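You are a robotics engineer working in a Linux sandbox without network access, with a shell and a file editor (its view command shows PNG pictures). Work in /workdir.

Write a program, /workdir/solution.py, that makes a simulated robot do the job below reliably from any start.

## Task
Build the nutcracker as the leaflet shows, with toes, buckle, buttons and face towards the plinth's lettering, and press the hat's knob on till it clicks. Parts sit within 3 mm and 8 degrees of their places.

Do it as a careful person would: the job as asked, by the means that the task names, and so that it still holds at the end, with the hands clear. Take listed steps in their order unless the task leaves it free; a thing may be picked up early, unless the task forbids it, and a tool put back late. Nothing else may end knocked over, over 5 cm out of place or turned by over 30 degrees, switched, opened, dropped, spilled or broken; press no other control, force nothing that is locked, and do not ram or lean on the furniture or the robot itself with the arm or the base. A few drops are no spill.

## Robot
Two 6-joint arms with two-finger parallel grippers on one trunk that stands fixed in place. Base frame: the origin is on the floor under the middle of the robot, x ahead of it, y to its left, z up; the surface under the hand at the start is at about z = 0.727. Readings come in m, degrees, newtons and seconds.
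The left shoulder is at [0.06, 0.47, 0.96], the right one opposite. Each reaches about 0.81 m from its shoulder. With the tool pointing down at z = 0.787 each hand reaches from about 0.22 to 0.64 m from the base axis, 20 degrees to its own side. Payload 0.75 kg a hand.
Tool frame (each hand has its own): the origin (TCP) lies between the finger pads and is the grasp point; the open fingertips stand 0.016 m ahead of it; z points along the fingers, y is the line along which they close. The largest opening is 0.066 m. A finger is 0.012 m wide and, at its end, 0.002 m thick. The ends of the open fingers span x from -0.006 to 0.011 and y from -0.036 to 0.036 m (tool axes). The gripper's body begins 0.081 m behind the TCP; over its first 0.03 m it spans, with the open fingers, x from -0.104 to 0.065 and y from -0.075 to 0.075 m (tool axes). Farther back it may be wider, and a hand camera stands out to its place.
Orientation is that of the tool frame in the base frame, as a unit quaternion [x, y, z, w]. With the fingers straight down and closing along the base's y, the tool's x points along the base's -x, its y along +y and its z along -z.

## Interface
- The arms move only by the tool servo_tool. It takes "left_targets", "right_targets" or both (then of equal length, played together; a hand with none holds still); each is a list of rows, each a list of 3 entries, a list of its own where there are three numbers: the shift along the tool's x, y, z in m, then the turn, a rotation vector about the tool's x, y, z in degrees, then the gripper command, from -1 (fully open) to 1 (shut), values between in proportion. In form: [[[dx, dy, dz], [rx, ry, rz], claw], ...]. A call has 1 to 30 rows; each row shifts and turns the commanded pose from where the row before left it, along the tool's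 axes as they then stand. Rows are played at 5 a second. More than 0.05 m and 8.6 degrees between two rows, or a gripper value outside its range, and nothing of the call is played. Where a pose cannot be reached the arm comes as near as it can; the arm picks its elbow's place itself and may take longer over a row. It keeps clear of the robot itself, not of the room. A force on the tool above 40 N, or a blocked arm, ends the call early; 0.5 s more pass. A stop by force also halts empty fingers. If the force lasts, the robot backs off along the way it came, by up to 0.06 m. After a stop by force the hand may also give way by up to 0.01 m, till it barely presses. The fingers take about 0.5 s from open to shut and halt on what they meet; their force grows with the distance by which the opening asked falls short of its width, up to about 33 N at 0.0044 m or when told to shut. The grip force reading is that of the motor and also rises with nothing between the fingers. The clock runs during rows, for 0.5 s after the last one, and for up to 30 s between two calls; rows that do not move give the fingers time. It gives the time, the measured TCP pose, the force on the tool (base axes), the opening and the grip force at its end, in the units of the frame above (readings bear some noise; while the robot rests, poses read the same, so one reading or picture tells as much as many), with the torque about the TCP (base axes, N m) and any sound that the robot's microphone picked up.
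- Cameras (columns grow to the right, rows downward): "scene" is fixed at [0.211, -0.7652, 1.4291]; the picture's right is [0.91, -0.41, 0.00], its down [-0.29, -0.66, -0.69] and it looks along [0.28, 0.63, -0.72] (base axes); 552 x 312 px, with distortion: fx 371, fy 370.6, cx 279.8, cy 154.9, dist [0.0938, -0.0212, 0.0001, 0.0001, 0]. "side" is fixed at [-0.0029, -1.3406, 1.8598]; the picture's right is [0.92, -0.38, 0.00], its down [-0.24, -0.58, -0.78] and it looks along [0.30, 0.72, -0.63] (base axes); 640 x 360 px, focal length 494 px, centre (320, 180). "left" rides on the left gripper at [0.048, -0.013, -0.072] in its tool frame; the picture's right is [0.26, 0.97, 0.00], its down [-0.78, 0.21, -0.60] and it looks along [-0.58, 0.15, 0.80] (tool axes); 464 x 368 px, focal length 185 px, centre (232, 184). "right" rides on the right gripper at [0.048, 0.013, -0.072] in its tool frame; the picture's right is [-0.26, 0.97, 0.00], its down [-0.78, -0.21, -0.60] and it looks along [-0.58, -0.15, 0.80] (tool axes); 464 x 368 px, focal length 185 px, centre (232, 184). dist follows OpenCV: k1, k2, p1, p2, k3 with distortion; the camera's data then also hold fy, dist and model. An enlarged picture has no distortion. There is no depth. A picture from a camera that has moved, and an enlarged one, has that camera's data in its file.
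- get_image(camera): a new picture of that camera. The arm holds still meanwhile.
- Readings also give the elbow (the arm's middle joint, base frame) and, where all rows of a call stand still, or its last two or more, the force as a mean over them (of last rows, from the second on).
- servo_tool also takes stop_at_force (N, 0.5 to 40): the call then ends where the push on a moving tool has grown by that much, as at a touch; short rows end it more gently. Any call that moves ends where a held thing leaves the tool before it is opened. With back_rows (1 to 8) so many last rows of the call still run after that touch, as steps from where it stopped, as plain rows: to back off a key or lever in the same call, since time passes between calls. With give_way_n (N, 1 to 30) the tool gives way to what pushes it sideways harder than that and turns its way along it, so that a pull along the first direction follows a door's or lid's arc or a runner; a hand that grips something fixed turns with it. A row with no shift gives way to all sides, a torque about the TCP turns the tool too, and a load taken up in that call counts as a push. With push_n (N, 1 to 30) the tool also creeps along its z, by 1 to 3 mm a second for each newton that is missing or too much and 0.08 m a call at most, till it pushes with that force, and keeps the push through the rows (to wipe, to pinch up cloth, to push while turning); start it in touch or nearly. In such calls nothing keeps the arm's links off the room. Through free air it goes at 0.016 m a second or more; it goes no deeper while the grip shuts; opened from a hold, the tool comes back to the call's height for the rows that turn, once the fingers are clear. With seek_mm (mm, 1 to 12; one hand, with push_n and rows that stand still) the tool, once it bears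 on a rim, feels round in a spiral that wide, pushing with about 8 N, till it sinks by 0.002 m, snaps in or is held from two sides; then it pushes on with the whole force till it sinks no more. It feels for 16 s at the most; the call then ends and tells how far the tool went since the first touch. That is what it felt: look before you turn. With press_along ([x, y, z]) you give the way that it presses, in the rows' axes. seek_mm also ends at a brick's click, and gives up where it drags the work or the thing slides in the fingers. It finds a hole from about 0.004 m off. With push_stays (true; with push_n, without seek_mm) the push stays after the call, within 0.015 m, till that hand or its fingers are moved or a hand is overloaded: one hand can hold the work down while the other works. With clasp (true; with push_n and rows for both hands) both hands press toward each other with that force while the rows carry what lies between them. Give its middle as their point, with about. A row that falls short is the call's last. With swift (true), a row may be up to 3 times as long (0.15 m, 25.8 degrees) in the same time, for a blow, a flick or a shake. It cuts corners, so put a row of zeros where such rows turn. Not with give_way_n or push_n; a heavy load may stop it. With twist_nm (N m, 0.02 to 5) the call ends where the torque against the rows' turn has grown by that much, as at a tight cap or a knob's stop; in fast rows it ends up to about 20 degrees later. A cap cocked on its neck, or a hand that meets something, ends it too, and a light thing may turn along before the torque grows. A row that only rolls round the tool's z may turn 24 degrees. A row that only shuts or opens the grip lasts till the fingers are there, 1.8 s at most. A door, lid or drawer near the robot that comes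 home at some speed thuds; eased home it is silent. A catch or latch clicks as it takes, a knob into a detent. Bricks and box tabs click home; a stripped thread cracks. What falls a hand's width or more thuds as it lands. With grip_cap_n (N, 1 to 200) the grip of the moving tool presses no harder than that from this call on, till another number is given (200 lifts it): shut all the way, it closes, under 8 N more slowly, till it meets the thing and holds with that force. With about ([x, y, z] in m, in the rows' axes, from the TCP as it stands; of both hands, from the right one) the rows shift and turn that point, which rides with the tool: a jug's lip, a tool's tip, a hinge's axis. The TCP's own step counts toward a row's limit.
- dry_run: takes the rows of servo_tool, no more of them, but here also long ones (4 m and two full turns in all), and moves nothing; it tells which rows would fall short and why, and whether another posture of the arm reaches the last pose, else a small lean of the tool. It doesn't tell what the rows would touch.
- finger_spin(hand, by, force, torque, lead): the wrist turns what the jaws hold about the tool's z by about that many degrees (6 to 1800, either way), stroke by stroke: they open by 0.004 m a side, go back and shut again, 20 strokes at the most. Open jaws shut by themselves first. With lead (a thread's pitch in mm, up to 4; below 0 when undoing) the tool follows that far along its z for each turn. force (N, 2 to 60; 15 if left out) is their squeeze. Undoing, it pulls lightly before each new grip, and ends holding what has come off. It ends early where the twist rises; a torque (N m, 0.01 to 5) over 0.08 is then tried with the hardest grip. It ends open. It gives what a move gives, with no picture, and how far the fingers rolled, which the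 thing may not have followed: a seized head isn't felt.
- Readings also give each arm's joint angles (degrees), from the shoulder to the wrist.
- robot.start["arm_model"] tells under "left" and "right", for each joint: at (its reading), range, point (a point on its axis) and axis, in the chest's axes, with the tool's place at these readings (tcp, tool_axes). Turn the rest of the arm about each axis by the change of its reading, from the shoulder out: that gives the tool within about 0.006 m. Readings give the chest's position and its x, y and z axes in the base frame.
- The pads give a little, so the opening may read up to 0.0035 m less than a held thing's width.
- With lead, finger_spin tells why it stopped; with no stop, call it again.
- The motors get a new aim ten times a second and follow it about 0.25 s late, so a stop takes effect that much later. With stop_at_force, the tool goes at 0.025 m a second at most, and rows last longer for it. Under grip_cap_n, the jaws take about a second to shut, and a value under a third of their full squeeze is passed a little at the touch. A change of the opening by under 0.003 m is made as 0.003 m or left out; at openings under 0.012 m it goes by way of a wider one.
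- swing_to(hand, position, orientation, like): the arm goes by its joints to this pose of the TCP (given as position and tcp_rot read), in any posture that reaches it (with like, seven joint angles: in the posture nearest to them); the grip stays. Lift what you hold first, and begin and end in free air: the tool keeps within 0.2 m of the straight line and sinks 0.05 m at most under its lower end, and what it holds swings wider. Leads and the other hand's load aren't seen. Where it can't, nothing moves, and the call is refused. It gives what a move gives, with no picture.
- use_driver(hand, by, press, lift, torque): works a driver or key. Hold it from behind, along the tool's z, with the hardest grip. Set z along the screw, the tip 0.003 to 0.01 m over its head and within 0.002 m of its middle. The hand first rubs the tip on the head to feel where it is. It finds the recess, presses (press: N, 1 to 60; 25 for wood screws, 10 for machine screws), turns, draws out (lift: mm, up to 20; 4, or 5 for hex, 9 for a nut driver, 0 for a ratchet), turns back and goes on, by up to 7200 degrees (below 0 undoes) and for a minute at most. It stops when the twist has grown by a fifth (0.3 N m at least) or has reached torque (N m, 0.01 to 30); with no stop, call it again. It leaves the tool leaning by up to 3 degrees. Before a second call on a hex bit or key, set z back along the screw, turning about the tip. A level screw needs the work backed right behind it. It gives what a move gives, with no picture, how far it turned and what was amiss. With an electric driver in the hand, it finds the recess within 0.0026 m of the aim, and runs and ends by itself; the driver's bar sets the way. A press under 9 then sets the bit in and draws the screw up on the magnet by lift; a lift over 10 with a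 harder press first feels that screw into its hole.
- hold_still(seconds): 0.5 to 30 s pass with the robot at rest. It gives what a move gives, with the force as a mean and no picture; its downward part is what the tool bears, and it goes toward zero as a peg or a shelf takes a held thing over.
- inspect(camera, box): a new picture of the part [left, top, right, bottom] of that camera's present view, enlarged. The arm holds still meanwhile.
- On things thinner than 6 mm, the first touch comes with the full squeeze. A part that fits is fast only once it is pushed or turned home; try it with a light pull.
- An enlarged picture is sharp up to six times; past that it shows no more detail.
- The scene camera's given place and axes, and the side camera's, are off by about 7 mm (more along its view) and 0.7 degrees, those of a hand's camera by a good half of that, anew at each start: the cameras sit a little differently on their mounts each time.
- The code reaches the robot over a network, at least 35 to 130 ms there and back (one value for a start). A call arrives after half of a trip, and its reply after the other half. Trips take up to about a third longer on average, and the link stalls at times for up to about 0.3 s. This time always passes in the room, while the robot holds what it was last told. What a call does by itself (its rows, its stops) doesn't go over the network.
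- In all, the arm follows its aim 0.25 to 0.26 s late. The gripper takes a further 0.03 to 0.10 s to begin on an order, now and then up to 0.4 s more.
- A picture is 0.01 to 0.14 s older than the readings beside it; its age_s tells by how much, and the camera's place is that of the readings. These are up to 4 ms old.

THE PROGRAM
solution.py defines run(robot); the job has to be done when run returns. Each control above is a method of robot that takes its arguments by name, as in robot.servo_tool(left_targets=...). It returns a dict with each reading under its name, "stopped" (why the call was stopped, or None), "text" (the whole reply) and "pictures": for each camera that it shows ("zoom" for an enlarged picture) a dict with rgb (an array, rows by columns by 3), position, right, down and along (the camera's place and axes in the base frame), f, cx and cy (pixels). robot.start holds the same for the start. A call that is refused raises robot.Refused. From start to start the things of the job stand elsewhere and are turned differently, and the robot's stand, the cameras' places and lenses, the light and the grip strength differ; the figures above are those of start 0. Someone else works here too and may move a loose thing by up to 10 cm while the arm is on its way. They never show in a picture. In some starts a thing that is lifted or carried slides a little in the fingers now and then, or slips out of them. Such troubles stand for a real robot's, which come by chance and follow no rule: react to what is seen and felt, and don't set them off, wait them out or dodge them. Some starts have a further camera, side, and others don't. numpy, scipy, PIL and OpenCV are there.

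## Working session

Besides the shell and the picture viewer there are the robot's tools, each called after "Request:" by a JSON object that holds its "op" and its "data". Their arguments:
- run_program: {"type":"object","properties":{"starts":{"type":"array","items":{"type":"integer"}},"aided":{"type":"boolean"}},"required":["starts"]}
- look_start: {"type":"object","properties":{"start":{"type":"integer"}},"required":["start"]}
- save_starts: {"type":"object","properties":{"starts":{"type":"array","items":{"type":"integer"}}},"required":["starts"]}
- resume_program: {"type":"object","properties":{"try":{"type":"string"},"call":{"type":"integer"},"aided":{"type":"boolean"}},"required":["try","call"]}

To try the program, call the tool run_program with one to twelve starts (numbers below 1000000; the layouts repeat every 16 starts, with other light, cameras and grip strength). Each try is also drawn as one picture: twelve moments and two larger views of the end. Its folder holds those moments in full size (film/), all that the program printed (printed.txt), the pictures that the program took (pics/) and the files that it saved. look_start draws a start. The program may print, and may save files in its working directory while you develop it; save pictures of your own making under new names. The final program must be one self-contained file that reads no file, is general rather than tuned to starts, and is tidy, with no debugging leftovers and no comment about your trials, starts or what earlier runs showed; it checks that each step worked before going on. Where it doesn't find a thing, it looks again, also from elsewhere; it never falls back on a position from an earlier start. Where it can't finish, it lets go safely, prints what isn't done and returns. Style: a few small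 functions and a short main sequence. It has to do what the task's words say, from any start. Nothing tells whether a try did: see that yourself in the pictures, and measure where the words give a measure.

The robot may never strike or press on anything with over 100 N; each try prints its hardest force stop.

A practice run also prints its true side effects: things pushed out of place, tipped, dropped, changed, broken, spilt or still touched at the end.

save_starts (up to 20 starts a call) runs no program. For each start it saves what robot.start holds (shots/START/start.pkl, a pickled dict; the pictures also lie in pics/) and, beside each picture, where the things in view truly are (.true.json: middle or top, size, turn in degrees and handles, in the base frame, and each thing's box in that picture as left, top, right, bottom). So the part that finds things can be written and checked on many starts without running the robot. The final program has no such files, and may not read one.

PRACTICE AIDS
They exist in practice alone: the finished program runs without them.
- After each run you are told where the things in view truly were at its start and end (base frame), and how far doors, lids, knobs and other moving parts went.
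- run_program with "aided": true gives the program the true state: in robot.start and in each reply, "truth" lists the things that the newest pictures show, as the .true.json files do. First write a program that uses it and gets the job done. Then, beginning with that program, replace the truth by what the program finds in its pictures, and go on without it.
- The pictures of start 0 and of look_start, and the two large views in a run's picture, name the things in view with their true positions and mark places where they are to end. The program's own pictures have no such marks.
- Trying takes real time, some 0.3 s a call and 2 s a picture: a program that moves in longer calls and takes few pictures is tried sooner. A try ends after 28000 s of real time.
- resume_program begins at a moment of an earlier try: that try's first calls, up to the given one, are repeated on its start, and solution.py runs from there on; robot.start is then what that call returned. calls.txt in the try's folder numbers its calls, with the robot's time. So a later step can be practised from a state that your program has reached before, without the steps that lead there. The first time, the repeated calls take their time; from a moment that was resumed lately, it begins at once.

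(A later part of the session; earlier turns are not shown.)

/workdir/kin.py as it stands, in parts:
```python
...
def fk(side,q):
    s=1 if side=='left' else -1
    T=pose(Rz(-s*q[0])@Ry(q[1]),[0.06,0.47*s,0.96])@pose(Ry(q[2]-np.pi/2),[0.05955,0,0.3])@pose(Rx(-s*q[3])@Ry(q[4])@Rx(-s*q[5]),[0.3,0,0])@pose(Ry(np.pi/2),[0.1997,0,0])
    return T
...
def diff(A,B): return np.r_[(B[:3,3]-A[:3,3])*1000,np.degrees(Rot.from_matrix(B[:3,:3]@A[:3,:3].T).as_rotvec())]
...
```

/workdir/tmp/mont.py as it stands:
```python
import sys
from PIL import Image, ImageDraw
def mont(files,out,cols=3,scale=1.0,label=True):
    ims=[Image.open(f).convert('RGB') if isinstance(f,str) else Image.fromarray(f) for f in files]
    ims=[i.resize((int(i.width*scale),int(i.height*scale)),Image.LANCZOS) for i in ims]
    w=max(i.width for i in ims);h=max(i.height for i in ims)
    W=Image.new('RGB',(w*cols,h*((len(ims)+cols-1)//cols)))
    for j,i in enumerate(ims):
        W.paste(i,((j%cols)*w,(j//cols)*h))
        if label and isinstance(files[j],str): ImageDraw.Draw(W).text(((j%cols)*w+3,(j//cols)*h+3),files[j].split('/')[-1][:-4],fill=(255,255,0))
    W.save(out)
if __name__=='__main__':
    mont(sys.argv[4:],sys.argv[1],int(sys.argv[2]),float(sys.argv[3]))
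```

```bash
cd /workdir; D=$(ls -d runs/*/ | tail -1); ls $D; python3 - $D <<'E'
import pickle,sys,glob
from kin import *
np.set_printoptions(precision=3,formatter={'float':lambda x:'%.3f'%x})
L=pickle.load(open(glob.glob(sys.argv[1]+'**/log.pkl',recursive=True)[0],'rb'))
for t,qc,q,qr,M0,M,f,tq in L: print(t[:3],np.degrees(q),np.round(100*np.degrees(qc-q)).astype(int))
E
```

```text
calls.txt
film
film.png
log.pkl
pics
printed.txt
solution.py
big [38.080 22.111 89.115 -19.740 46.405 5.009] [ -8 -11 -11 -26 -41  -1]
pre [41.067 24.746 91.485 -17.506 49.197 8.004] [ -7  25  52  51 -20   0]
fin [41.074 24.884 91.471 -17.484 49.212 8.061] [ -5  14  55  50 -19  -4]
fin [41.065 24.845 91.775 -17.338 49.181 8.050] [ -3  20  27  38 -14  -1]
fin [41.060 24.929 91.668 -16.939 49.343 7.762] [  0  13  39   0 -28  30]
fin [41.060 24.943 91.667 -16.941 49.343 7.765] [  2  14  41   2 -26  32]
fin [41.060 24.946 91.663 -16.938 49.351 7.759] [  4  15  44   4 -25  34]
fin [41.080 24.946 91.798 -16.956 49.366 7.831] [  4  17  32   8 -25  29]
fin [41.079 24.936 91.813 -16.956 49.338 7.829] [  6  20  33  10 -20  31]
fin [41.082 24.920 91.837 -16.958 49.330 7.889] [  8  24  32  12 -17  27]
fin [41.079 24.941 91.834 -16.702 49.355 7.825] [ 10  24  35 -12 -17  36]
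fin [41.079 24.941 91.834 -16.702 49.355 7.825] [ 12  26  37 -10 -15  38]
fin [41.086 24.921 91.915 -16.708 49.351 7.831] [ 13  30  31  -7 -13  39]
fin [41.086 24.979 91.906 -16.705 49.358 7.828] [ 15  26  33  -6 -12  41]
fin [41.139 24.990 92.015 -16.691 49.248 7.854] [12 27 24 -5  1 41]
fin [41.152 25.044 91.957 -16.640 49.272 8.129] [13 24 32 -8  1 15]
fin [41.152 25.044 91.957 -16.640 49.272 8.129] [15 26 34 -6  3 17]
fin [41.152 25.044 91.957 -16.640 49.272 8.129] [17 28 36 -4  5 19]
fin [41.198 25.125 92.039 -16.606 49.612 8.311] [ 14  22  30  -5 -27   3]
fin [41.273 25.137 92.042 -16.608 49.629 8.316] [  9  22  32  -3 -27   4]
fin [41.273 25.138 92.040 -16.607 49.631 8.315] [ 11  24  34  -1 -25   7]
fin [41.273 25.138 92.040 -16.607 49.631 8.315] [ 13  26  36   1 -23   9]
mid [41.381 25.130 92.377 -16.489 49.523 8.505] [12 37 12 -1 -2 -1]
mid [41.603 25.401 92.368 -16.468 49.855 8.518] [  0  20  23   7 -26   8]
mid [41.666 25.438 92.364 -16.463 49.849 8.792] [  3  26  34  16 -15  -9]
mid [41.655 25.588 92.442 -16.321 50.099 8.766] [ 15  21  36  12 -30   3]
mid [41.757 25.603 92.479 -16.289 50.091 8.852] [ 14  30  42  19 -19   5]
mid [42.002 25.800 92.873 -16.275 50.334 9.163] [  0  20  13  28 -33 -16]
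mid [42.115 26.050 92.843 -16.109 50.555 9.268] [ -1   5  26  21 -45 -17]
mid [42.116 26.069 92.826 -16.081 50.495 9.266] [  8  13  37  28 -29  -7]
mid [42.221 26.050 92.899 -15.974 50.470 9.289] [  8  25  40  27 -17   1]
mid [42.344 26.070 93.232 -15.951 50.395 9.477] [ 6 33 17 35  0 -8]
hal [42.781 26.506 93.617 -15.143 50.880 9.757] [12 39 28  4  2 14]
hal [43.281 27.128 93.869 -14.454 51.815 10.361] [ 12  27  53 -15 -42   4]
hal [43.731 27.386 94.658 -14.304 51.871 10.676] [17 51 24 20  3 22]
hal [44.276 28.177 94.773 -13.666 52.667 11.222] [ 12  22  63   7 -27  18]
two [46.166 29.992 97.286 -11.876 54.299 13.280] [23 41 11 28 10 12]
two [48.138 32.007 98.790 -9.907 56.437 14.960] [26 39 61 31 -4 44]
two [49.067 32.103 99.860 -8.785 58.675 19.022] [ 133  230  154  119  -27 -162]
pre [47.338 31.812 98.545 -10.645 55.803 14.573] [  6 -41 -15   4 -40 -17]
fin [47.339 31.810 98.547 -10.648 55.799 14.577] [  4 -43 -17   3 -42 -20]
fin [47.339 31.810 98.547 -10.648 55.799 14.577] [  2 -45 -19   1 -44 -22]
fin [47.337 31.793 98.267 -10.668 55.835 14.488] [  0 -45   7   1 -49 -15]
fin [47.337 31.793 98.267 -10.668 55.835 14.488] [ -2 -47   5  -1 -51 -17]
fin [47.335 31.788 98.249 -10.667 55.839 14.409] [ -4 -49   5  -3 -54 -11]
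fin [47.345 31.800 98.169 -10.656 55.867 14.373] [ -6 -52  11  -6 -59  -9]
fin [47.271 31.809 98.098 -10.665 55.818 14.358] [ -1 -55  16  -8 -56 -10]
fin [47.252 31.808 98.100 -10.667 55.815 14.352] [ -1 -57  14  -9 -58 -11]
fin [47.270 31.828 97.818 -10.643 55.896 14.341] [ -5 -61  40 -14 -68 -12]
fin [47.270 31.828 97.818 -10.643 55.896 14.341] [ -7 -63  38 -16 -70 -14]
fin [47.270 31.828 97.818 -10.643 55.896 14.341] [ -9 -65  36 -18 -72 -16]
fin [47.150 31.835 97.853 -10.670 55.839 14.269] [  1 -68  31 -17 -68 -11]
fin [47.149 31.834 97.855 -10.670 55.835 14.272] [ -1 -69  28 -19 -69 -13]
fin [47.115 31.806 97.872 -10.653 55.314 13.771] [  1 -69  25 -23 -19  35]
fin [47.055 31.817 97.848 -10.647 55.300 13.709] [  4 -72  25 -25 -20  39]
fin [47.041 31.818 97.846 -10.648 55.298 13.655] [  4 -74  23 -27 -22  42]
fin [47.036 31.811 97.862 -10.651 55.290 13.619] [  2 -75  20 -29 -23  44]
fin [46.905 31.805 97.854 -10.657 55.313 13.504] [ 14 -77  19 -30 -27  54]
fin [46.905 31.805 97.854 -10.657 55.313 13.504] [ 12 -79  17 -32 -29  52]
fin [46.905 31.805 97.854 -10.657 55.313 13.504] [ 10 -81  15 -34 -31  50]
mid [46.899 31.809 97.936 -10.860 54.983 13.550] [  0 -91  -4 -24  -8  35]
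mid [46.827 31.827 97.844 -11.034 55.027 13.579] [  -3 -103   -4  -17  -23   22]
mid [46.662 31.813 97.624 -11.098 55.037 13.425] [   4 -111    8  -20  -34   28]
mid [46.676 31.799 97.576 -11.162 54.778 13.422] [  -8 -120    2  -24  -18   18]
mid [46.559 31.796 97.555 -11.166 54.682 13.423] [  -6 -130   -5  -33  -18    8]
mid [46.420 31.773 97.481 -11.174 54.693 13.366] [  -2 -137   -8  -43  -29    3]
mid [46.369 31.605 97.410 -11.631 54.707 13.241] [  -7 -131  -11   -7  -41    6]
mid [46.289 31.454 97.290 -11.623 54.367 13.176] [  -9 -125   -9  -18  -17    2]
mid [46.114 31.410 97.345 -11.638 54.325 13.112] [  -1 -131  -24  -26  -23   -1]
mid [45.893 31.388 96.980 -11.636 54.384 12.837] [  11 -139    2  -36  -38   16]
hal [45.527 30.830 96.777 -12.352 53.888 12.678] [  -3 -133  -28  -15  -39  -18]
hal [45.038 30.410 96.259 -12.951 53.421 11.972] [  -4 -141  -26   -5  -42    3]
hal [44.582 29.697 96.054 -13.357 52.534 11.563] [  -8 -120  -55  -14   -3   -6]
hal [43.969 29.300 95.444 -13.776 52.236 10.923] [   3 -130  -44  -22  -24    8]
two [42.074 27.413 93.394 -15.834 50.562 9.170] [  -7 -141  -39  -17  -56  -17]
two [40.014 25.144 91.847 -17.760 48.181 7.098] [  -1 -114  -85  -24  -18  -10]
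two [37.948 23.696 88.990 -19.547 46.288 4.912] [   5 -170    1  -45  -29    9]
```

```bash
cd /workdir; D=$(ls -d runs/*/ | tail -1); python3 - $D <<'E'
import pickle,sys,glob
from kin import *
np.set_printoptions(precision=3,formatter={'float':lambda x:'%.1f'%x})
L=pickle.load(open(glob.glob(sys.argv[1]+'**/log.pkl',recursive=True)[0],'rb'))
for t,qc,q,qr,M0,M,f,tq in L[:33]: print(t[:3],np.degrees(qr),np.round(100*np.degrees(q-qr)).astype(int),M0[:3,3]*1000,diff(M0,M)[:3],diff(fk('right',qc),M0)[:3])
E
```

```text
big [38.1 22.1 89.1 -19.8 46.4 5.0] [-2  1  1  6  1  1] [504.7 -183.5 930.3] [0.1 -0.0 -0.1] [-2.3 -0.3 -2.3]
pre [41.1 24.7 91.5 -17.5 49.2 8.0] [-3  5 -2 -1  0  0] [468.3 -174.4 887.9] [0.1 -0.0 0.0] [2.5 1.2 5.3]
fin [41.1 24.9 91.5 -17.5 49.2 8.1] [-3 -2 -3  2  1 -4] [468.5 -174.6 886.7] [-0.3 0.1 0.1] [3.0 1.0 4.4]
fin [41.1 24.9 91.7 -17.4 49.2 8.1] [-3 -6  7  6 -2 -5] [467.1 -175.2 885.6] [-0.3 -0.1 -0.3] [1.9 0.4 3.6]
fin [41.1 24.9 91.7 -17.0 49.3 7.8] [-4  3 -3  6  4 -4] [466.0 -174.6 884.7] [0.1 -0.2 0.1] [1.1 1.0 3.0]
fin [41.1 24.9 91.7 -17.0 49.3 7.8] [-4  4 -3  6  4 -4] [466.0 -174.6 884.6] [0.1 -0.2 0.1] [1.4 0.9 3.2]
fin [41.1 24.9 91.7 -17.0 49.3 7.8] [-4  5 -4  6  5 -4] [465.9 -174.6 884.5] [0.2 -0.2 0.2] [1.6 0.9 3.4]
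fin [41.1 24.9 91.9 -17.0 49.3 7.9] [ -2   5 -10   4   7  -7] [465.1 -175.1 883.8] [0.3 -0.1 0.1] [1.1 0.4 3.1]
fin [41.1 24.9 91.9 -17.0 49.3 7.9] [-2  4 -9  4  4 -7] [465.0 -175.1 883.6] [0.4 -0.1 0.3] [1.2 0.3 3.2]
fin [41.1 24.9 91.9 -17.0 49.3 7.9] [-2  2 -6  4  3 -1] [465.0 -175.1 883.6] [0.4 -0.1 0.3] [1.5 0.3 3.5]
fin [41.1 24.9 91.9 -16.7 49.3 7.9] [-2  4 -7  0  5 -8] [464.9 -174.8 883.3] [-0.1 -0.1 0.3] [1.7 0.6 3.5]
fin [41.1 24.9 91.9 -16.7 49.3 7.9] [-2  4 -7  0  5 -8] [464.9 -174.8 883.3] [-0.1 -0.1 0.3] [2.0 0.6 3.8]
fin [41.1 24.9 91.9 -16.7 49.3 7.9] [-1  2  1 -1  5 -7] [464.7 -174.9 883.1] [-0.2 -0.2 0.2] [2.1 0.4 3.9]
fin [41.1 25.0 91.9 -16.7 49.3 7.9] [-1 -2  1  0  6 -7] [464.5 -175.0 882.7] [-0.0 -0.1 0.2] [2.2 0.3 3.8]
fin [41.2 25.0 92.0 -16.7 49.3 7.9] [-6 -1  2  1 -5 -5] [463.8 -174.8 882.6] [0.1 -0.1 -0.4] [1.8 0.5 4.0]
fin [41.2 25.0 92.0 -16.7 49.3 8.2] [-5  4 -4  6 -3 -7] [463.7 -174.7 882.5] [0.2 0.1 -0.5] [2.0 0.6 4.2]
fin [41.2 25.0 92.0 -16.7 49.3 8.2] [-5  4 -4  6 -3 -7] [463.7 -174.7 882.5] [0.2 0.1 -0.5] [2.3 0.5 4.6]
fin [41.2 25.0 92.0 -16.7 49.3 8.2] [-5  4 -4  6 -3 -7] [463.7 -174.7 882.5] [0.2 0.1 -0.5] [2.6 0.5 4.9]
fin [41.2 25.1 92.0 -16.7 49.6 8.4] [ 0  2  4  9  1 -9] [462.4 -175.1 880.6] [0.0 -0.4 0.0] [1.5 0.1 3.3]
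fin [41.3 25.1 92.0 -16.7 49.6 8.4] [-3  4  4  9  3 -8] [461.9 -174.8 880.4] [0.1 -0.2 0.1] [1.3 0.4 3.4]
fin [41.3 25.1 92.0 -16.7 49.6 8.4] [-3  4  4  9  3 -9] [461.9 -174.8 880.4] [0.1 -0.2 0.1] [1.6 0.3 3.7]
fin [41.3 25.1 92.0 -16.7 49.6 8.4] [-3  4  4  9  3 -9] [461.9 -174.8 880.4] [0.1 -0.2 0.1] [1.9 0.3 4.0]
mid [41.4 25.1 92.4 -16.6 49.5 8.6] [-2  3 -2 11  2 -9] [459.9 -174.6 878.7] [0.1 -0.5 -0.0] [1.4 0.4 3.8]
mid [41.6 25.4 92.4 -16.5 49.8 8.6] [ 0  0 -3  3  6 -8] [458.1 -174.3 876.3] [-0.2 -0.3 -0.1] [1.0 0.6 3.0]
mid [41.7 25.4 92.4 -16.5 49.9 8.8] [-3  4 -4  4 -5 -1] [457.8 -174.1 876.1] [-0.3 -0.0 -0.2] [2.2 0.7 4.3]
mid [41.7 25.6 92.4 -16.4 50.1 8.8] [-5 -1  4  8  0 -3] [456.3 -175.0 874.1] [-0.0 -0.1 -0.2] [2.2 -0.3 3.8]
mid [41.8 25.6 92.5 -16.3 50.1 8.9] [-4  0 -2  1 -1 -5] [455.6 -174.2 873.7] [-0.1 -0.3 -0.2] [3.0 0.4 4.9]
mid [42.0 25.7 92.9 -16.3 50.1 9.2] [ 0 10 -3  2 23 -4] [452.7 -174.7 870.3] [-0.9 -0.5 -0.7] [1.5 -0.2 3.1]
mid [42.1 26.0 92.9 -16.2 50.5 9.3] [ 1  5 -6  9  5 -3] [450.5 -174.7 867.4] [-0.3 -0.2 -0.0] [0.8 -0.2 1.7]
mid [42.1 26.0 92.9 -16.1 50.5 9.3] [ 2  7 -7  2 -1 -3] [450.4 -174.5 867.1] [-0.0 -0.1 0.2] [2.2 -0.1 2.9]
mid [42.2 26.1 92.9 -16.0 50.5 9.3] [ 2 -5  0  3 -3 -1] [449.5 -173.7 867.0] [-0.1 -0.2 0.1] [2.8 0.6 4.2]
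mid [42.4 26.1 93.3 -16.0 50.4 9.5] [-6 -3 -7  5  0 -2] [447.4 -174.2 865.2] [-0.0 0.0 -0.0] [2.2 0.1 3.9]
hal [42.8 26.5 93.6 -15.2 50.9 9.8] [-2  1  2  6 -2 -4] [440.5 -173.0 859.0] [-0.3 -0.3 -0.3] [2.8 1.1 5.0]
```

```bash
cd /workdir; python3 - <<'E'
import pickle
from kin import *
for i in range(16):
    d=pickle.load(open(f'shots/{i}/start.pkl','rb'))
    P=d['pictures']
    print(i,[(c[:2],p['f'],p['cx'],p.get('dist',[0])[0],p.get('model')) for c,p in P.items()],P['scene']['position'],P['side']['position'])
E
python3 tmp/mont.py tmp/a.png 4 1 shots/{1,3,5,6,8,10,13,14,15}/pics/000_left.png shots/{4,10,14}/pics/000_right.png
```

```text
0 [('sc', 371.0, 279.8, np.float64(0.0938), 'radial'), ('ri', 185.2, 232.0, 0, None), ('le', 185.2, 232.0, 0, None), ('si', 494.5, 320.0, 0, None)] [ 0.21 -0.77  1.43] [-0.   -1.34  1.86]
1 [('sc', 293.2, 279.8, np.float64(0.0938), 'radial'), ('ri', 185.2, 232.0, 0, None), ('le', 185.2, 232.0, 0, None), ('si', 494.5, 320.0, 0, None)] [ 0.78 -0.27  1.62] [-0.01 -0.83  2.2 ]
2 [('sc', 351.1, 279.8, np.float64(0.0938), 'radial'), ('ri', 185.2, 232.0, 0, None), ('le', 185.2, 232.0, 0, None), ('si', 494.5, 320.0, 0, None)] [0.3  0.83 1.47] [0.22 1.42 1.92]
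3 [('sc', 412.0, 279.8, np.float64(0.0938), 'radial'), ('ri', 185.2, 232.0, 0, None), ('le', 185.2, 232.0, 0, None), ('si', 427.7, 320.0, 0, None)] [ 0.25 -1.17  1.51] [ 0.85 -0.72  1.34]
4 [('sc', 412.0, 279.8, np.float64(0.0938), 'radial'), ('ri', 185.2, 232.0, 0, None), ('le', 185.2, 232.0, 0, None), ('si', 494.5, 320.0, 0, None)] [-0.31  0.33  1.47] [-0.86  0.61  1.89]
5 [('sc', 338.7, 279.8, np.float64(0.0938), 'radial'), ('ri', 185.2, 232.0, 0, None), ('le', 185.2, 232.0, 0, None), ('si', 494.5, 320.0, 0, None)] [0.45 0.71 1.42] [ 1.03 -0.03  1.56]
6 [('sc', 336.8, 279.8, np.float64(0.0938), 'radial'), ('ri', 185.2, 232.0, 0, None), ('le', 185.2, 232.0, 0, None), ('si', 494.5, 320.0, 0, None)] [ 0.46 -0.68  1.53] [0.18 0.84 1.77]
7 [('sc', 288.8, 279.8, np.float64(0.0938), 'radial'), ('ri', 185.2, 232.0, 0, None), ('le', 185.2, 232.0, 0, None), ('si', 371.6, 320.0, 0, None)] [ 0.73 -0.43  1.63] [0.28 0.3  1.75]
8 [('sc', 309.4, 279.8, np.float64(0.0938), 'radial'), ('ri', 185.2, 232.0, 0, None), ('le', 185.2, 232.0, 0, None), ('si', 494.5, 320.0, 0, None)] [ 0.7  -0.29  1.59] [ 0.27 -0.86  1.65]
9 [('sc', 331.0, 279.8, np.float64(0.0938), 'radial'), ('ri', 185.2, 232.0, 0, None), ('le', 185.2, 232.0, 0, None), ('si', 494.5, 320.0, 0, None)] [0.88 0.49 1.41] [ 0.08 -0.69  1.41]
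10 [('sc', 412.0, 279.8, np.float64(0.0938), 'radial'), ('ri', 185.2, 232.0, 0, None), ('le', 185.2, 232.0, 0, None), ('si', 461.6, 320.0, 0, None)] [ 0.26 -1.14  1.54] [-0.21  0.34  1.37]
11 [('sc', 412.0, 279.8, np.float64(0.0938), 'radial'), ('ri', 185.2, 232.0, 0, None), ('le', 185.2, 232.0, 0, None), ('si', 429.8, 320.0, 0, None)] [0.2  0.99 1.53] [1.01 0.41 1.35]
12 [('sc', 412.0, 279.8, np.float64(0.0938), 'radial'), ('ri', 185.2, 232.0, 0, None), ('le', 185.2, 232.0, 0, None), ('si', 494.5, 320.0, 0, None)] [0.89 0.62 1.85] [ 0.07 -0.66  1.85]
13 [('sc', 357.2, 279.8, np.float64(0.0938), 'radial'), ('ri', 185.2, 232.0, 0, None), ('le', 185.2, 232.0, 0, None), ('si', 494.5, 320.0, 0, None)] [1.04 0.03 1.56] [-0.05  0.91  2.11]
14 [('sc', 374.7, 279.8, np.float64(0.0938), 'radial'), ('ri', 185.2, 232.0, 0, None), ('le', 185.2, 232.0, 0, None), ('si', 494.5, 320.0, 0, None)] [ 0.28 -0.67  1.41] [ 0.2  -1.29  1.82]
15 [('sc', 412.0, 279.8, np.float64(0.0938), 'radial'), ('ri', 185.2, 232.0, 0, None), ('le', 185.2, 232.0, 0, None), ('si', 403.0, 320.0, 0, None)] [0.3  0.9  1.79] [0.79 0.56 1.54]
```

View /workdir/tmp/a.png

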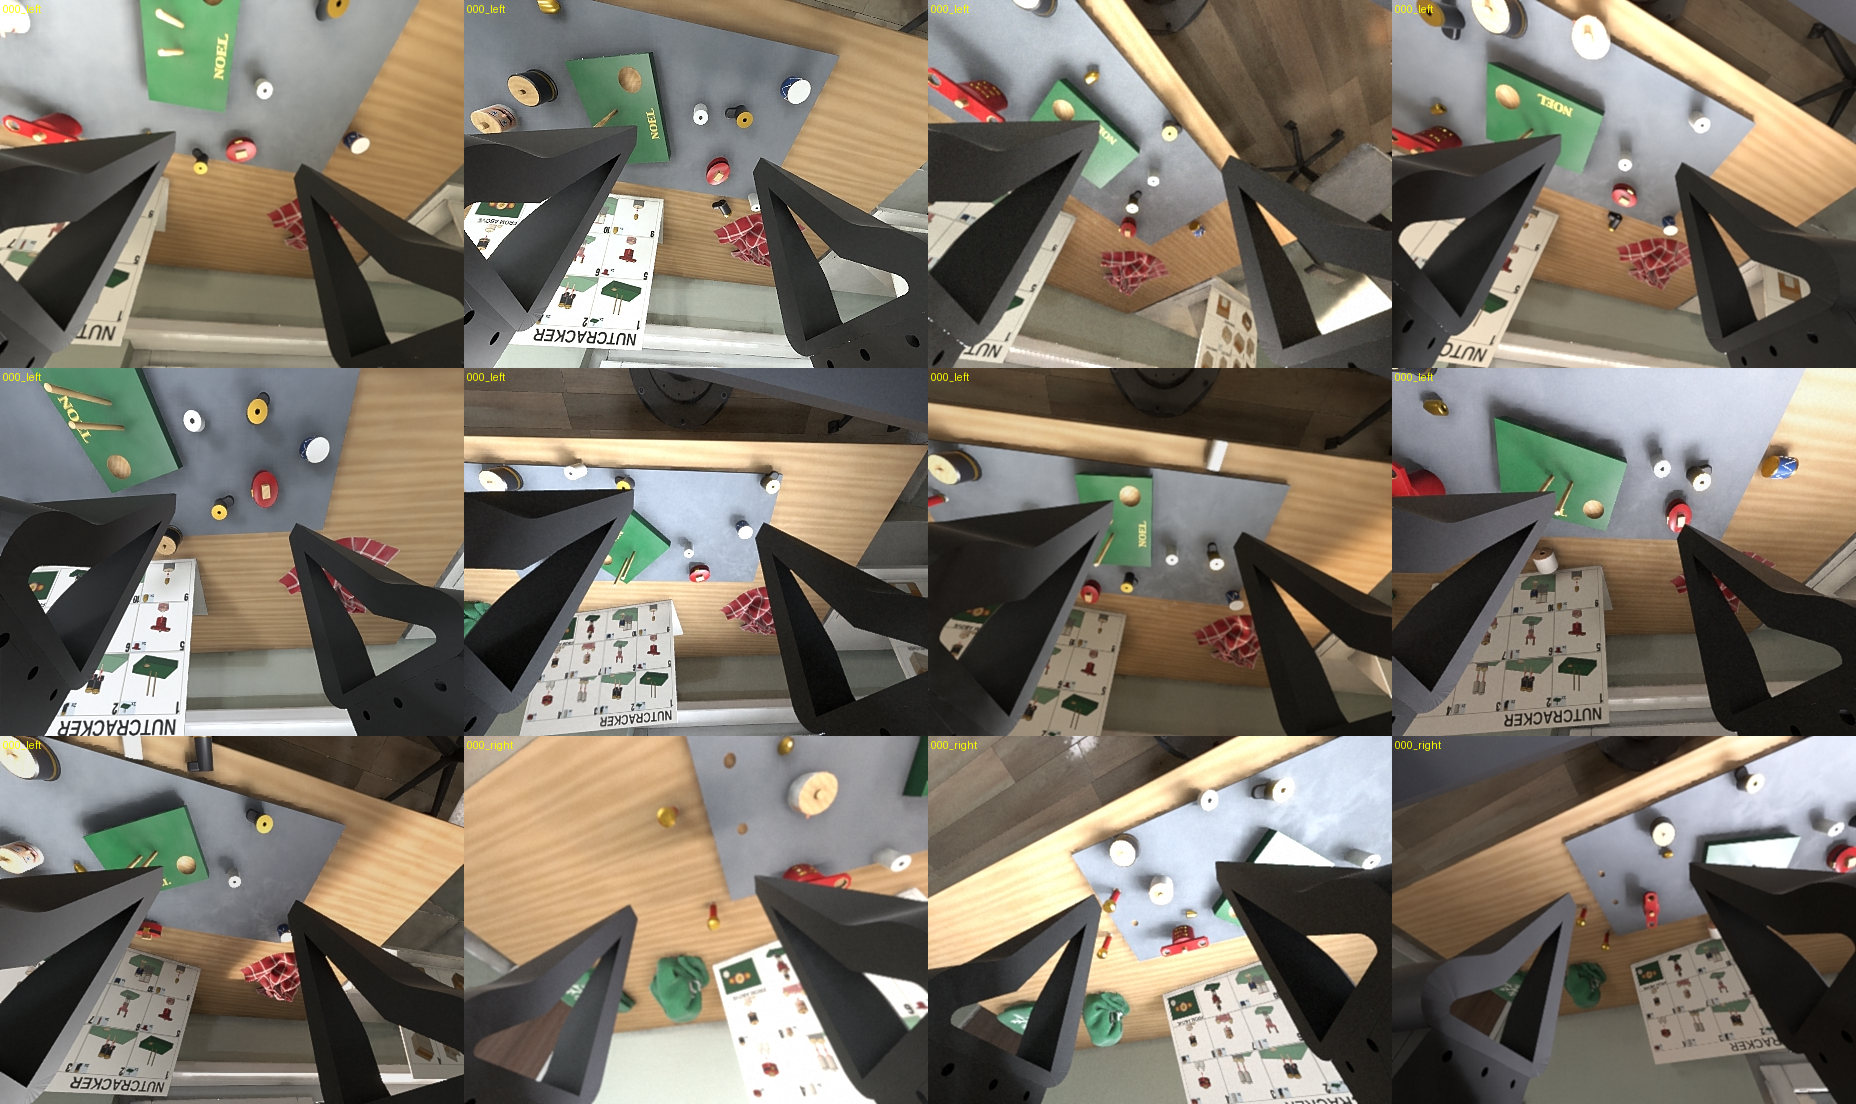

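Request:
{"op": "save_starts", "data": {"starts": [16,17,18,19,20,21,22,23,24,25,26,27,28,29,30,31]}}

```text
shots/16: start.pkl, pics/000_scene.true.json, pics/000_right.true.json, pics/000_left.true.json, pics/000_side.true.json
shots/17: start.pkl, pics/000_scene.true.json, pics/000_right.true.json, pics/000_left.true.json, pics/000_side.true.json
shots/18: start.pkl, pics/000_scene.true.json, pics/000_right.true.json, pics/000_left.true.json, pics/000_side.true.json
shots/19: start.pkl, pics/000_scene.true.json, pics/000_right.true.json, pics/000_left.true.json, pics/000_side.true.json
shots/20: start.pkl, pics/000_scene.true.json, pics/000_right.true.json, pics/000_left.true.json, pics/000_side.true.json
shots/21: start.pkl, pics/000_scene.true.json, pics/000_right.true.json, pics/000_left.true.json, pics/000_side.true.json
shots/22: start.pkl, pics/000_scene.true.json, pics/000_right.true.json, pics/000_left.true.json, pics/000_side.true.json
shots/23: start.pkl, pics/000_scene.true.json, pics/000_right.true.json, pics/000_left.true.json, pics/000_side.true.json
shots/24: start.pkl, pics/000_scene.true.json, pics/000_right.true.json, pics/000_left.true.json, pics/000_side.true.json
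shots/25: start.pkl, pics/000_scene.true.json, pics/000_right.true.json, pics/000_left.true.json, pics/000_side.true.json
shots/26: start.pkl, pics/000_scene.true.json, pics/000_right.true.json, pics/000_left.true.json, pics/000_side.true.json
shots/27: start.pkl, pics/000_scene.true.json, pics/000_right.true.json, pics/000_left.true.json, pics/000_side.true.json
shots/28: start.pkl, pics/000_scene.true.json, pics/000_right.true.json, pics/000_left.true.json, pics/000_side.true.json
shots/29: start.pkl, pics/000_scene.true.json, pics/000_right.true.json, pics/000_left.true.json, pics/000_side.true.json
shots/30: start.pkl, pics/000_scene.true.json, pics/000_right.true.json, pics/000_left.true.json, pics/000_side.true.json
shots/31: start.pkl, pics/000_scene.true.json, pics/000_right.true.json, pics/000_left.true.json, pics/000_side.true.json
```

```bash
cd /workdir; python3 - <<'E'
import pickle,json
from kin import *
TR={}
for i in range(32):
    seen={}
    for c in ['scene','right','left','side']:
        try: t=json.load(open(f'shots/{i}/pics/000_{c}.true.json'))['things']
        except Exception as e: continue
        for x in t: x.pop('box',0); seen[(x['name'],tuple(x['centre']))]=x
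    TR[i]=seen
pickle.dump({i:list(v.values()) for i,v in TR.items()},open('truth.pkl','wb'))
for i in range(16):
    d=pickle.load(open(f'shots/{i+16}/start.pkl','rb'))
    P=d['pictures']
    print(i+16,set(TR[i])^set(TR[i+16]),list(P),P['scene']['position'],P['scene']['f'],d['left_position'])
E
python3 tmp/mont.py tmp/a.png 3 1 shots/{17,18,19,21,22,24,27,30,31}/pics/000_side.png
```

```text
16 {('white leg', (0.333, 0.151, 0.759)), ('gold hat knob', (0.355, -0.054, 0.746)), ('white leg', (0.333, 0.151, 0.758)), ('black boot', (0.615, 0.224, 0.76)), ('painted head', (0.396, -0.197, 0.765)), ('black boot', (0.515, 0.076, 0.76)), ('painted head', (0.396, -0.197, 0.764)), ('red arm', (0.582, -0.322, 0.766)), ('black boot', (0.515, 0.076, 0.759)), ('red arm', (0.252, -0.418, 0.766)), ('grey project board', (0.448, -0.062, 0.733)), ('blue drum', (0.554, 0.251, 0.757)), ('red arm', (0.252, -0.418, 0.765)), ('red arm', (0.582, -0.322, 0.765)), ('blue drum', (0.554, 0.251, 0.756)), ('black boot', (0.615, 0.224, 0.759)), ('white leg', (0.469, 0.086, 0.759)), ('grey project board', (0.448, -0.062, 0.732)), ('white leg', (0.469, 0.086, 0.758)), ('gold hat knob', (0.355, -0.054, 0.747))} ['scene', 'right', 'left', 'side'] [ 0.01 -0.72  1.34] 370.8 [0.2827, 0.058, 1.0823]
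17 {('gold hat knob', (0.542, 0.118, 0.757)), ('blue drum', (0.442, 0.502, 0.755)), ('red chest', (0.562, -0.027, 0.777)), ('black boot', (0.556, 0.219, 0.765)), ('white leg', (0.261, 0.254, 0.764)), ('grey project board', (0.418, 0.142, 0.743)), ('red arm', (0.503, -0.191, 0.776)), ('belted coat skirt', (0.516, 0.292, 0.761)), ('grey project board', (0.418, 0.142, 0.738)), ('red chest', (0.562, -0.027, 0.782)), ('black boot', (0.285, 0.336, 0.765)), ('black boot', (0.556, 0.219, 0.77)), ('white leg', (0.261, 0.254, 0.769)), ('belted coat skirt', (0.516, 0.292, 0.766)), ('tall black hat', (0.312, 0.028, 0.768)), ('green plinth', (0.377, 0.173, 0.806)), ('black boot', (0.285, 0.336, 0.77)), ('tall black hat', (0.312, 0.028, 0.774)), ('painted head', (0.419, -0.066, 0.77)), ('nutcracker leaflet', (0.74, -0.046, 0.87)), ('white leg', (0.404, 0.291, 0.769)), ('white leg', (0.404, 0.291, 0.764)), ('gold hat knob', (0.542, 0.118, 0.752)), ('green plinth', (0.377, 0.173, 0.811)), ('blue drum', (0.442, 0.502, 0.75)), ('nutcracker leaflet', (0.74, -0.046, 0.864)), ('painted head', (0.419, -0.066, 0.775)), ('red arm', (0.503, -0.191, 0.771)), ('red arm', (0.427, -0.246, 0.776)), ('red arm', (0.427, -0.246, 0.771))} ['scene', 'right', 'left', 'side'] [0.17 0.84 1.42] 340.2 [0.2946, 0.1961, 1.1004]
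18 {('red chest', (0.572, -0.097, 0.782)), ('green plinth', (0.492, 0.085, 0.802)), ('white leg', (0.358, 0.208, 0.769)), ('gold hat knob', (0.359, -0.068, 0.748)), ('red arm', (0.29, -0.224, 0.767)), ('tall black hat', (0.302, -0.017, 0.773)), ('painted head', (0.471, -0.084, 0.766)), ('belted coat skirt', (0.634, 0.454, 0.753)), ('red chest', (0.572, -0.097, 0.773)), ('red arm', (0.522, -0.254, 0.776)), ('black boot', (0.284, 0.11, 0.748)), ('white leg', (0.485, 0.276, 0.769)), ('blue drum', (0.563, 0.47, 0.755)), ('white leg', (0.358, 0.208, 0.76)), ('red arm', (0.29, -0.224, 0.776)), ('painted head', (0.471, -0.084, 0.775)), ('black boot', (0.425, 0.37, 0.77)), ('grey project board', (0.467, 0.127, 0.743)), ('red arm', (0.522, -0.254, 0.767)), ('black boot', (0.284, 0.11, 0.739)), ('green plinth', (0.492, 0.085, 0.811)), ('blue drum', (0.563, 0.47, 0.746)), ('white leg', (0.485, 0.276, 0.76)), ('tall black hat', (0.302, -0.017, 0.764)), ('gold hat knob', (0.359, -0.068, 0.757)), ('belted coat skirt', (0.634, 0.454, 0.762)), ('black boot', (0.425, 0.37, 0.761)), ('grey project board', (0.467, 0.127, 0.734))} ['scene', 'right', 'left', 'side'] [0.33 0.88 1.39] 347.5 [0.3164, 0.1579, 1.0459]
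19 {('tall black hat', (0.415, -0.12, 0.759)), ('white leg', (0.394, 0.042, 0.77)), ('black boot', (0.618, 0.156, 0.749)), ('belted coat skirt', (0.498, 0.207, 0.752)), ('red arm', (0.336, -0.443, 0.777)), ('blue drum', (0.325, 0.174, 0.768)), ('blue drum', (0.321, 0.274, 0.753)), ('red chest', (0.585, -0.195, 0.783)), ('green plinth', (0.425, 0.022, 0.797)), ('white leg', (0.554, 0.314, 0.755)), ('red arm', (0.459, -0.461, 0.777)), ('white leg', (0.558, 0.214, 0.77)), ('red arm', (0.454, -0.361, 0.762)), ('black boot', (0.378, 0.203, 0.756)), ('gold hat knob', (0.307, -0.079, 0.743)), ('nutcracker leaflet', (0.744, -0.091, 0.855)), ('gold hat knob', (0.312, -0.179, 0.758)), ('green plinth', (0.429, -0.078, 0.812)), ('grey project board', (0.442, -0.096, 0.744)), ('black boot', (0.383, 0.103, 0.771)), ('tall black hat', (0.419, -0.22, 0.774)), ('grey project board', (0.437, 0.004, 0.729)), ('painted head', (0.486, -0.294, 0.776)), ('red arm', (0.331, -0.343, 0.762)), ('black boot', (0.614, 0.256, 0.734)), ('red chest', (0.58, -0.095, 0.768)), ('belted coat skirt', (0.502, 0.107, 0.767)), ('white leg', (0.39, 0.142, 0.755)), ('painted head', (0.482, -0.194, 0.761))} ['scene', 'right', 'left', 'side'] [0.76 0.35 1.59] 323.2 [0.27, 0.1037, 1.0625]
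20 {('nutcracker leaflet', (0.807, -0.126, 0.864))} ['scene', 'right', 'left', 'side'] [ 0.18 -0.8   1.44] 412.0 [0.3323, 0.1201, 1.0471]
21 {('nutcracker leaflet', (0.733, -0.276, 0.862)), ('white leg', (0.513, 0.115, 0.76)), ('white leg', (0.481, 0.321, 0.74)), ('grey project board', (0.471, -0.029, 0.735)), ('green plinth', (0.471, -0.029, 0.802)), ('blue drum', (0.662, 0.28, 0.745)), ('red chest', (0.437, -0.191, 0.773)), ('black boot', (0.589, 0.09, 0.761)), ('gold hat knob', (0.361, -0.025, 0.749)), ('belted coat skirt', (0.692, 0.092, 0.757)), ('black boot', (0.408, 0.124, 0.762)), ('grey project board', (0.471, -0.029, 0.734)), ('green plinth', (0.471, -0.029, 0.804)), ('blue drum', (0.662, 0.28, 0.744)), ('tall black hat', (0.284, -0.103, 0.764)), ('red arm', (0.391, -0.39, 0.768)), ('white leg', (0.513, 0.114, 0.761)), ('red arm', (0.26, -0.345, 0.768)), ('black boot', (0.589, 0.09, 0.762)), ('gold hat knob', (0.361, -0.025, 0.748)), ('red chest', (0.437, -0.191, 0.775)), ('painted head', (0.573, -0.252, 0.748)), ('belted coat skirt', (0.692, 0.092, 0.759)), ('red arm', (0.391, -0.39, 0.767)), ('black boot', (0.408, 0.124, 0.761)), ('green t-shirt', (0.464, -0.66, 0.762)), ('red arm', (0.26, -0.345, 0.767)), ('white leg', (0.481, 0.321, 0.739)), ('tall black hat', (0.284, -0.103, 0.766)), ('painted head', (0.573, -0.252, 0.747))} ['scene', 'right', 'left', 'side'] [0.36 0.77 1.87] 412.0 [0.2798, 0.0699, 1.0721]
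22 {('red chest', (0.533, -0.195, 0.779)), ('black boot', (0.626, 0.167, 0.745)), ('gold hat knob', (0.48, -0.198, 0.753)), ('blue drum', (0.566, 0.293, 0.764)), ('grey project board', (0.433, -0.021, 0.739)), ('belted coat skirt', (0.526, 0.161, 0.763)), ('red chest', (0.533, -0.195, 0.778)), ('white leg', (0.441, 0.129, 0.766)), ('tall black hat', (0.309, -0.089, 0.771)), ('black boot', (0.626, 0.167, 0.744)), ('blue drum', (0.566, 0.293, 0.763)), ('belted coat skirt', (0.526, 0.161, 0.762)), ('white leg', (0.441, 0.129, 0.765)), ('grey project board', (0.433, -0.02, 0.74)), ('red arm', (0.344, -0.402, 0.773)), ('black boot', (0.345, -0.158, 0.767)), ('black boot', (0.345, -0.159, 0.766)), ('red arm', (0.299, -0.353, 0.773)), ('tall black hat', (0.309, -0.089, 0.769)), ('red arm', (0.344, -0.402, 0.772)), ('red arm', (0.299, -0.353, 0.772)), ('painted head', (0.291, 0.021, 0.771)), ('white leg', (0.332, 0.213, 0.766)), ('painted head', (0.291, 0.021, 0.772)), ('gold hat knob', (0.48, -0.198, 0.754)), ('green plinth', (0.433, -0.02, 0.808)), ('white leg', (0.332, 0.213, 0.765)), ('green plinth', (0.433, -0.021, 0.807))} ['scene', 'right', 'left', 'side'] [ 0.16 -0.72  1.46] 332.0 [0.271, 0.1011, 1.0712]
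23 {('painted head', (0.379, 0.182, 0.769)), ('red chest', (0.508, -0.15, 0.767)), ('red arm', (0.319, -0.349, 0.77)), ('green plinth', (0.417, 0.037, 0.796)), ('blue drum', (0.577, 0.357, 0.739)), ('white leg', (0.563, 0.157, 0.753)), ('grey project board', (0.44, 0.026, 0.727)), ('gold hat knob', (0.311, -0.08, 0.751)), ('tall black hat', (0.268, -0.157, 0.768)), ('red arm', (0.516, -0.35, 0.76)), ('white leg', (0.475, 0.173, 0.753)), ('black boot', (0.641, 0.254, 0.764)), ('blue drum', (0.577, 0.357, 0.749)), ('black boot', (0.39, 0.28, 0.764)), ('belted coat skirt', (0.552, 0.219, 0.751)), ('red arm', (0.319, -0.349, 0.76)), ('red chest', (0.508, -0.15, 0.777)), ('green plinth', (0.417, 0.037, 0.806)), ('white leg', (0.563, 0.157, 0.763)), ('gold hat knob', (0.311, -0.08, 0.741)), ('tall black hat', (0.268, -0.157, 0.758)), ('painted head', (0.379, 0.182, 0.759)), ('grey project board', (0.44, 0.026, 0.737)), ('black boot', (0.641, 0.254, 0.754)), ('red arm', (0.516, -0.35, 0.77)), ('white leg', (0.475, 0.173, 0.763)), ('black boot', (0.39, 0.28, 0.754)), ('belted coat skirt', (0.552, 0.219, 0.761))} ['scene', 'right', 'left', 'side'] [ 0.28 -0.53  1.63] 294.5 [0.259, 0.1296, 1.0933]
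24 {('grey project board', (0.381, 0.201, 0.732)), ('black boot', (0.292, 0.383, 0.758)), ('tall black hat', (0.519, 0.258, 0.762)), ('gold hat knob', (0.552, 0.107, 0.746)), ('white leg', (0.182, 0.404, 0.757)), ('red arm', (0.524, -0.138, 0.772)), ('red arm', (0.524, -0.138, 0.765)), ('blue drum', (0.324, 0.476, 0.763)), ('red chest', (0.534, 0.024, 0.771)), ('red napkin', (0.589, 0.655, 0.747)), ('gold hat knob', (0.552, 0.108, 0.753)), ('red arm', (0.604, -0.128, 0.772)), ('red arm', (0.604, -0.128, 0.765)), ('green plinth', (0.337, 0.187, 0.8)), ('grey project board', (0.379, 0.202, 0.739)), ('black boot', (0.434, 0.355, 0.759)), ('belted coat skirt', (0.393, 0.419, 0.763)), ('green plinth', (0.335, 0.188, 0.808)), ('red chest', (0.532, 0.025, 0.779)), ('tall black hat', (0.517, 0.26, 0.77)), ('belted coat skirt', (0.396, 0.418, 0.755)), ('black boot', (0.431, 0.356, 0.766)), ('white leg', (0.322, 0.299, 0.758)), ('painted head', (0.323, -0.036, 0.771)), ('white leg', (0.319, 0.299, 0.765)), ('blue drum', (0.327, 0.475, 0.756)), ('painted head', (0.325, -0.037, 0.764)), ('white leg', (0.208, 0.402, 0.756)), ('black boot', (0.289, 0.383, 0.766))} ['scene', 'right', 'left', 'side'] [ 0.14 -0.55  1.68] 412.0 [0.1851, 0.4698, 0.9095]
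25 {('white leg', (0.311, 0.204, 0.762)), ('white leg', (0.311, 0.204, 0.769)), ('white leg', (0.401, 0.171, 0.762)), ('white leg', (0.401, 0.171, 0.769)), ('blue drum', (0.469, 0.356, 0.76)), ('red chest', (0.559, -0.171, 0.775)), ('tall black hat', (0.373, -0.153, 0.766)), ('green plinth', (0.422, 0.022, 0.812)), ('painted head', (0.462, -0.149, 0.768)), ('red arm', (0.442, -0.377, 0.776)), ('black boot', (0.295, 0.148, 0.77)), ('black boot', (0.295, 0.148, 0.763)), ('green plinth', (0.422, 0.022, 0.804)), ('gold hat knob', (0.363, -0.097, 0.75)), ('red arm', (0.442, -0.377, 0.769)), ('gold hat knob', (0.363, -0.097, 0.757)), ('red arm', (0.358, -0.363, 0.769)), ('black boot', (0.555, 0.034, 0.77)), ('red chest', (0.559, -0.171, 0.783)), ('black boot', (0.555, 0.034, 0.763)), ('belted coat skirt', (0.289, 0.028, 0.767)), ('blue drum', (0.469, 0.356, 0.767)), ('belted coat skirt', (0.289, 0.028, 0.759)), ('red arm', (0.358, -0.363, 0.776)), ('painted head', (0.462, -0.149, 0.775)), ('grey project board', (0.422, 0.022, 0.743)), ('grey project board', (0.422, 0.022, 0.736)), ('tall black hat', (0.373, -0.153, 0.774))} ['scene', 'right', 'left', 'side'] [ 0.93 -0.4   1.48] 304.5 [0.3257, 0.1361, 1.0576]
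26 {('gold hat knob', (0.543, -0.19, 0.745)), ('grey project board', (0.478, -0.041, 0.731)), ('black boot', (0.353, -0.055, 0.758)), ('blue drum', (0.412, 0.215, 0.758)), ('painted head', (0.47, -0.237, 0.763)), ('red arm', (0.572, -0.395, 0.764)), ('red arm', (0.461, -0.331, 0.771)), ('green plinth', (0.511, -0.048, 0.799)), ('tall black hat', (0.383, -0.282, 0.764)), ('white leg', (0.485, 0.097, 0.76)), ('black boot', (0.299, 0.238, 0.758)), ('white leg', (0.344, -0.141, 0.76)), ('red chest', (0.592, -0.218, 0.77)), ('belted coat skirt', (0.564, 0.139, 0.757)), ('gold hat knob', (0.543, -0.19, 0.748)), ('grey project board', (0.478, -0.041, 0.734)), ('black boot', (0.353, -0.055, 0.761)), ('red arm', (0.461, -0.331, 0.768)), ('tall black hat', (0.383, -0.282, 0.761)), ('painted head', (0.47, -0.237, 0.766)), ('red arm', (0.572, -0.395, 0.767)), ('green plinth', (0.511, -0.048, 0.802)), ('white leg', (0.485, 0.097, 0.757)), ('white leg', (0.344, -0.141, 0.757)), ('blue drum', (0.412, 0.215, 0.755)), ('belted coat skirt', (0.564, 0.139, 0.754)), ('black boot', (0.299, 0.238, 0.761)), ('red chest', (0.592, -0.218, 0.773))} ['scene', 'right', 'left', 'side'] [ 0.43 -0.77  1.48] 382.0 [0.3474, 0.0547, 0.9565]
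27 {('black boot', (0.565, 0.058, 0.772)), ('grey project board', (0.445, 0.035, 0.745)), ('tall black hat', (0.435, -0.162, 0.765)), ('belted coat skirt', (0.586, 0.292, 0.768)), ('red chest', (0.596, -0.079, 0.774)), ('blue drum', (0.423, 0.322, 0.759)), ('black boot', (0.333, 0.171, 0.762)), ('green plinth', (0.428, 0.029, 0.803)), ('green plinth', (0.428, 0.029, 0.813)), ('red arm', (0.385, -0.327, 0.768)), ('painted head', (0.572, -0.191, 0.767)), ('gold hat knob', (0.316, -0.033, 0.759)), ('red arm', (0.529, -0.341, 0.778)), ('white leg', (0.552, 0.148, 0.771)), ('blue drum', (0.423, 0.322, 0.769)), ('white leg', (0.453, 0.174, 0.771)), ('red arm', (0.385, -0.327, 0.778)), ('painted head', (0.572, -0.191, 0.777)), ('grey project board', (0.445, 0.035, 0.735)), ('white leg', (0.453, 0.173, 0.761)), ('tall black hat', (0.435, -0.162, 0.775)), ('red chest', (0.596, -0.079, 0.784)), ('belted coat skirt', (0.586, 0.292, 0.758)), ('black boot', (0.333, 0.171, 0.772)), ('black boot', (0.565, 0.058, 0.762)), ('gold hat knob', (0.316, -0.033, 0.749)), ('red arm', (0.529, -0.341, 0.768)), ('white leg', (0.552, 0.148, 0.761))} ['scene', 'right', 'left', 'side'] [0.4  0.66 1.44] 340.2 [0.3326, 0.1159, 1.0057]
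28 {('belted coat skirt', (0.358, 0.137, 0.757)), ('belted coat skirt', (0.358, 0.137, 0.75)), ('grey project board', (0.476, 0.001, 0.726)), ('grey project board', (0.476, 0.001, 0.733)), ('painted head', (0.595, -0.113, 0.765)), ('red arm', (0.349, -0.344, 0.766)), ('painted head', (0.595, -0.113, 0.758)), ('red arm', (0.349, -0.344, 0.759)), ('white leg', (0.406, 0.241, 0.759)), ('white leg', (0.406, 0.241, 0.752)), ('tall black hat', (0.307, -0.099, 0.764)), ('tall black hat', (0.307, -0.099, 0.757)), ('blue drum', (0.521, 0.324, 0.757)), ('nutcracker leaflet', (0.778, -0.184, 0.86)), ('blue drum', (0.521, 0.324, 0.75)), ('green plinth', (0.476, 0.001, 0.802)), ('red chest', (0.549, -0.211, 0.773)), ('green plinth', (0.476, 0.001, 0.795)), ('red chest', (0.549, -0.211, 0.766)), ('gold hat knob', (0.445, -0.193, 0.747)), ('red arm', (0.547, -0.38, 0.766)), ('gold hat knob', (0.445, -0.193, 0.74)), ('red arm', (0.547, -0.38, 0.759)), ('black boot', (0.393, 0.318, 0.76)), ('white leg', (0.501, 0.149, 0.759)), ('black boot', (0.393, 0.318, 0.753)), ('white leg', (0.501, 0.149, 0.752)), ('black boot', (0.599, 0.166, 0.753)), ('black boot', (0.599, 0.166, 0.76))} ['scene', 'right', 'left', 'side'] [ 0.87 -0.48  1.52] 312.6 [0.337, 0.105, 1.0048]
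29 {('red arm', (0.637, -0.371, 0.77)), ('black boot', (0.463, 0.232, 0.764)), ('tall black hat', (0.414, -0.226, 0.766)), ('blue drum', (0.569, 0.327, 0.759)), ('belted coat skirt', (0.642, -0.005, 0.76)), ('painted head', (0.501, -0.095, 0.769)), ('grey project board', (0.502, 0.003, 0.737)), ('red arm', (0.485, -0.287, 0.774)), ('belted coat skirt', (0.642, -0.005, 0.759)), ('white leg', (0.299, 0.172, 0.742)), ('red arm', (0.637, -0.371, 0.768)), ('gold hat knob', (0.547, -0.193, 0.751)), ('black boot', (0.463, 0.232, 0.762)), ('green plinth', (0.446, 0.041, 0.805)), ('red chest', (0.625, -0.204, 0.776)), ('grey project board', (0.502, 0.003, 0.735)), ('red arm', (0.485, -0.287, 0.772)), ('white leg', (0.483, 0.151, 0.763)), ('painted head', (0.501, -0.095, 0.767)), ('green plinth', (0.446, 0.041, 0.804)), ('red chest', (0.625, -0.204, 0.775)), ('white leg', (0.299, 0.172, 0.74)), ('black boot', (0.583, 0.083, 0.764)), ('gold hat knob', (0.547, -0.193, 0.749)), ('white leg', (0.483, 0.151, 0.761)), ('blue drum', (0.569, 0.327, 0.761)), ('black boot', (0.583, 0.083, 0.762)), ('tall black hat', (0.414, -0.226, 0.767))} ['scene', 'right', 'left', 'side'] [0.26 0.67 1.37] 347.5 [0.3263, 0.1347, 0.9894]
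30 {('black boot', (0.279, 0.094, 0.757)), ('red arm', (0.584, -0.244, 0.763)), ('blue drum', (0.364, 0.449, 0.739)), ('gold hat knob', (0.38, -0.045, 0.744)), ('green plinth', (0.444, 0.111, 0.798)), ('belted coat skirt', (0.471, 0.314, 0.752)), ('black boot', (0.394, 0.321, 0.757)), ('red arm', (0.485, -0.279, 0.761)), ('tall black hat', (0.329, -0.051, 0.76)), ('red chest', (0.491, -0.1, 0.769)), ('white leg', (0.21, 0.297, 0.733)), ('blue drum', (0.364, 0.449, 0.738)), ('grey project board', (0.413, 0.089, 0.73)), ('green plinth', (0.444, 0.111, 0.797)), ('black boot', (0.279, 0.094, 0.755)), ('red chest', (0.491, -0.1, 0.768)), ('red arm', (0.584, -0.244, 0.761)), ('tall black hat', (0.329, -0.051, 0.759)), ('black boot', (0.394, 0.321, 0.755)), ('gold hat knob', (0.38, -0.045, 0.742)), ('grey project board', (0.413, 0.089, 0.728)), ('painted head', (0.63, 0.069, 0.743)), ('painted head', (0.63, 0.069, 0.742)), ('white leg', (0.391, 0.251, 0.756)), ('red arm', (0.485, -0.279, 0.763)), ('belted coat skirt', (0.471, 0.314, 0.753)), ('white leg', (0.21, 0.297, 0.735)), ('white leg', (0.391, 0.251, 0.755))} ['scene', 'right', 'left', 'side'] [ 0.82 -0.2   1.65] 297.1 [0.2649, 0.1155, 1.0704]
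31 {('red chest', (0.547, -0.104, 0.771)), ('gold hat knob', (0.494, -0.039, 0.746)), ('tall black hat', (0.338, -0.046, 0.761)), ('white leg', (0.464, 0.247, 0.758)), ('red chest', (0.547, -0.104, 0.77)), ('red arm', (0.401, -0.275, 0.765)), ('red arm', (0.528, -0.294, 0.765)), ('black boot', (0.294, 0.168, 0.735)), ('belted coat skirt', (0.631, 0.07, 0.752)), ('gold hat knob', (0.494, -0.039, 0.744)), ('blue drum', (0.592, 0.397, 0.754)), ('red arm', (0.528, -0.294, 0.763)), ('grey project board', (0.472, 0.092, 0.732)), ('red arm', (0.401, -0.275, 0.763)), ('black boot', (0.36, 0.268, 0.759)), ('painted head', (0.476, -0.117, 0.762)), ('green plinth', (0.448, 0.098, 0.8)), ('white leg', (0.295, 0.078, 0.737)), ('belted coat skirt', (0.631, 0.07, 0.75)), ('white leg', (0.464, 0.247, 0.756)), ('green plinth', (0.448, 0.098, 0.799)), ('grey project board', (0.472, 0.092, 0.73)), ('black boot', (0.36, 0.268, 0.757)), ('blue drum', (0.592, 0.397, 0.756)), ('white leg', (0.295, 0.078, 0.735)), ('tall black hat', (0.338, -0.046, 0.762)), ('black boot', (0.294, 0.168, 0.737)), ('painted head', (0.476, -0.117, 0.764))} ['scene', 'right', 'left', 'side'] [0.4  0.56 1.63] 335.9 [0.3239, 0.1416, 1.0274]
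```

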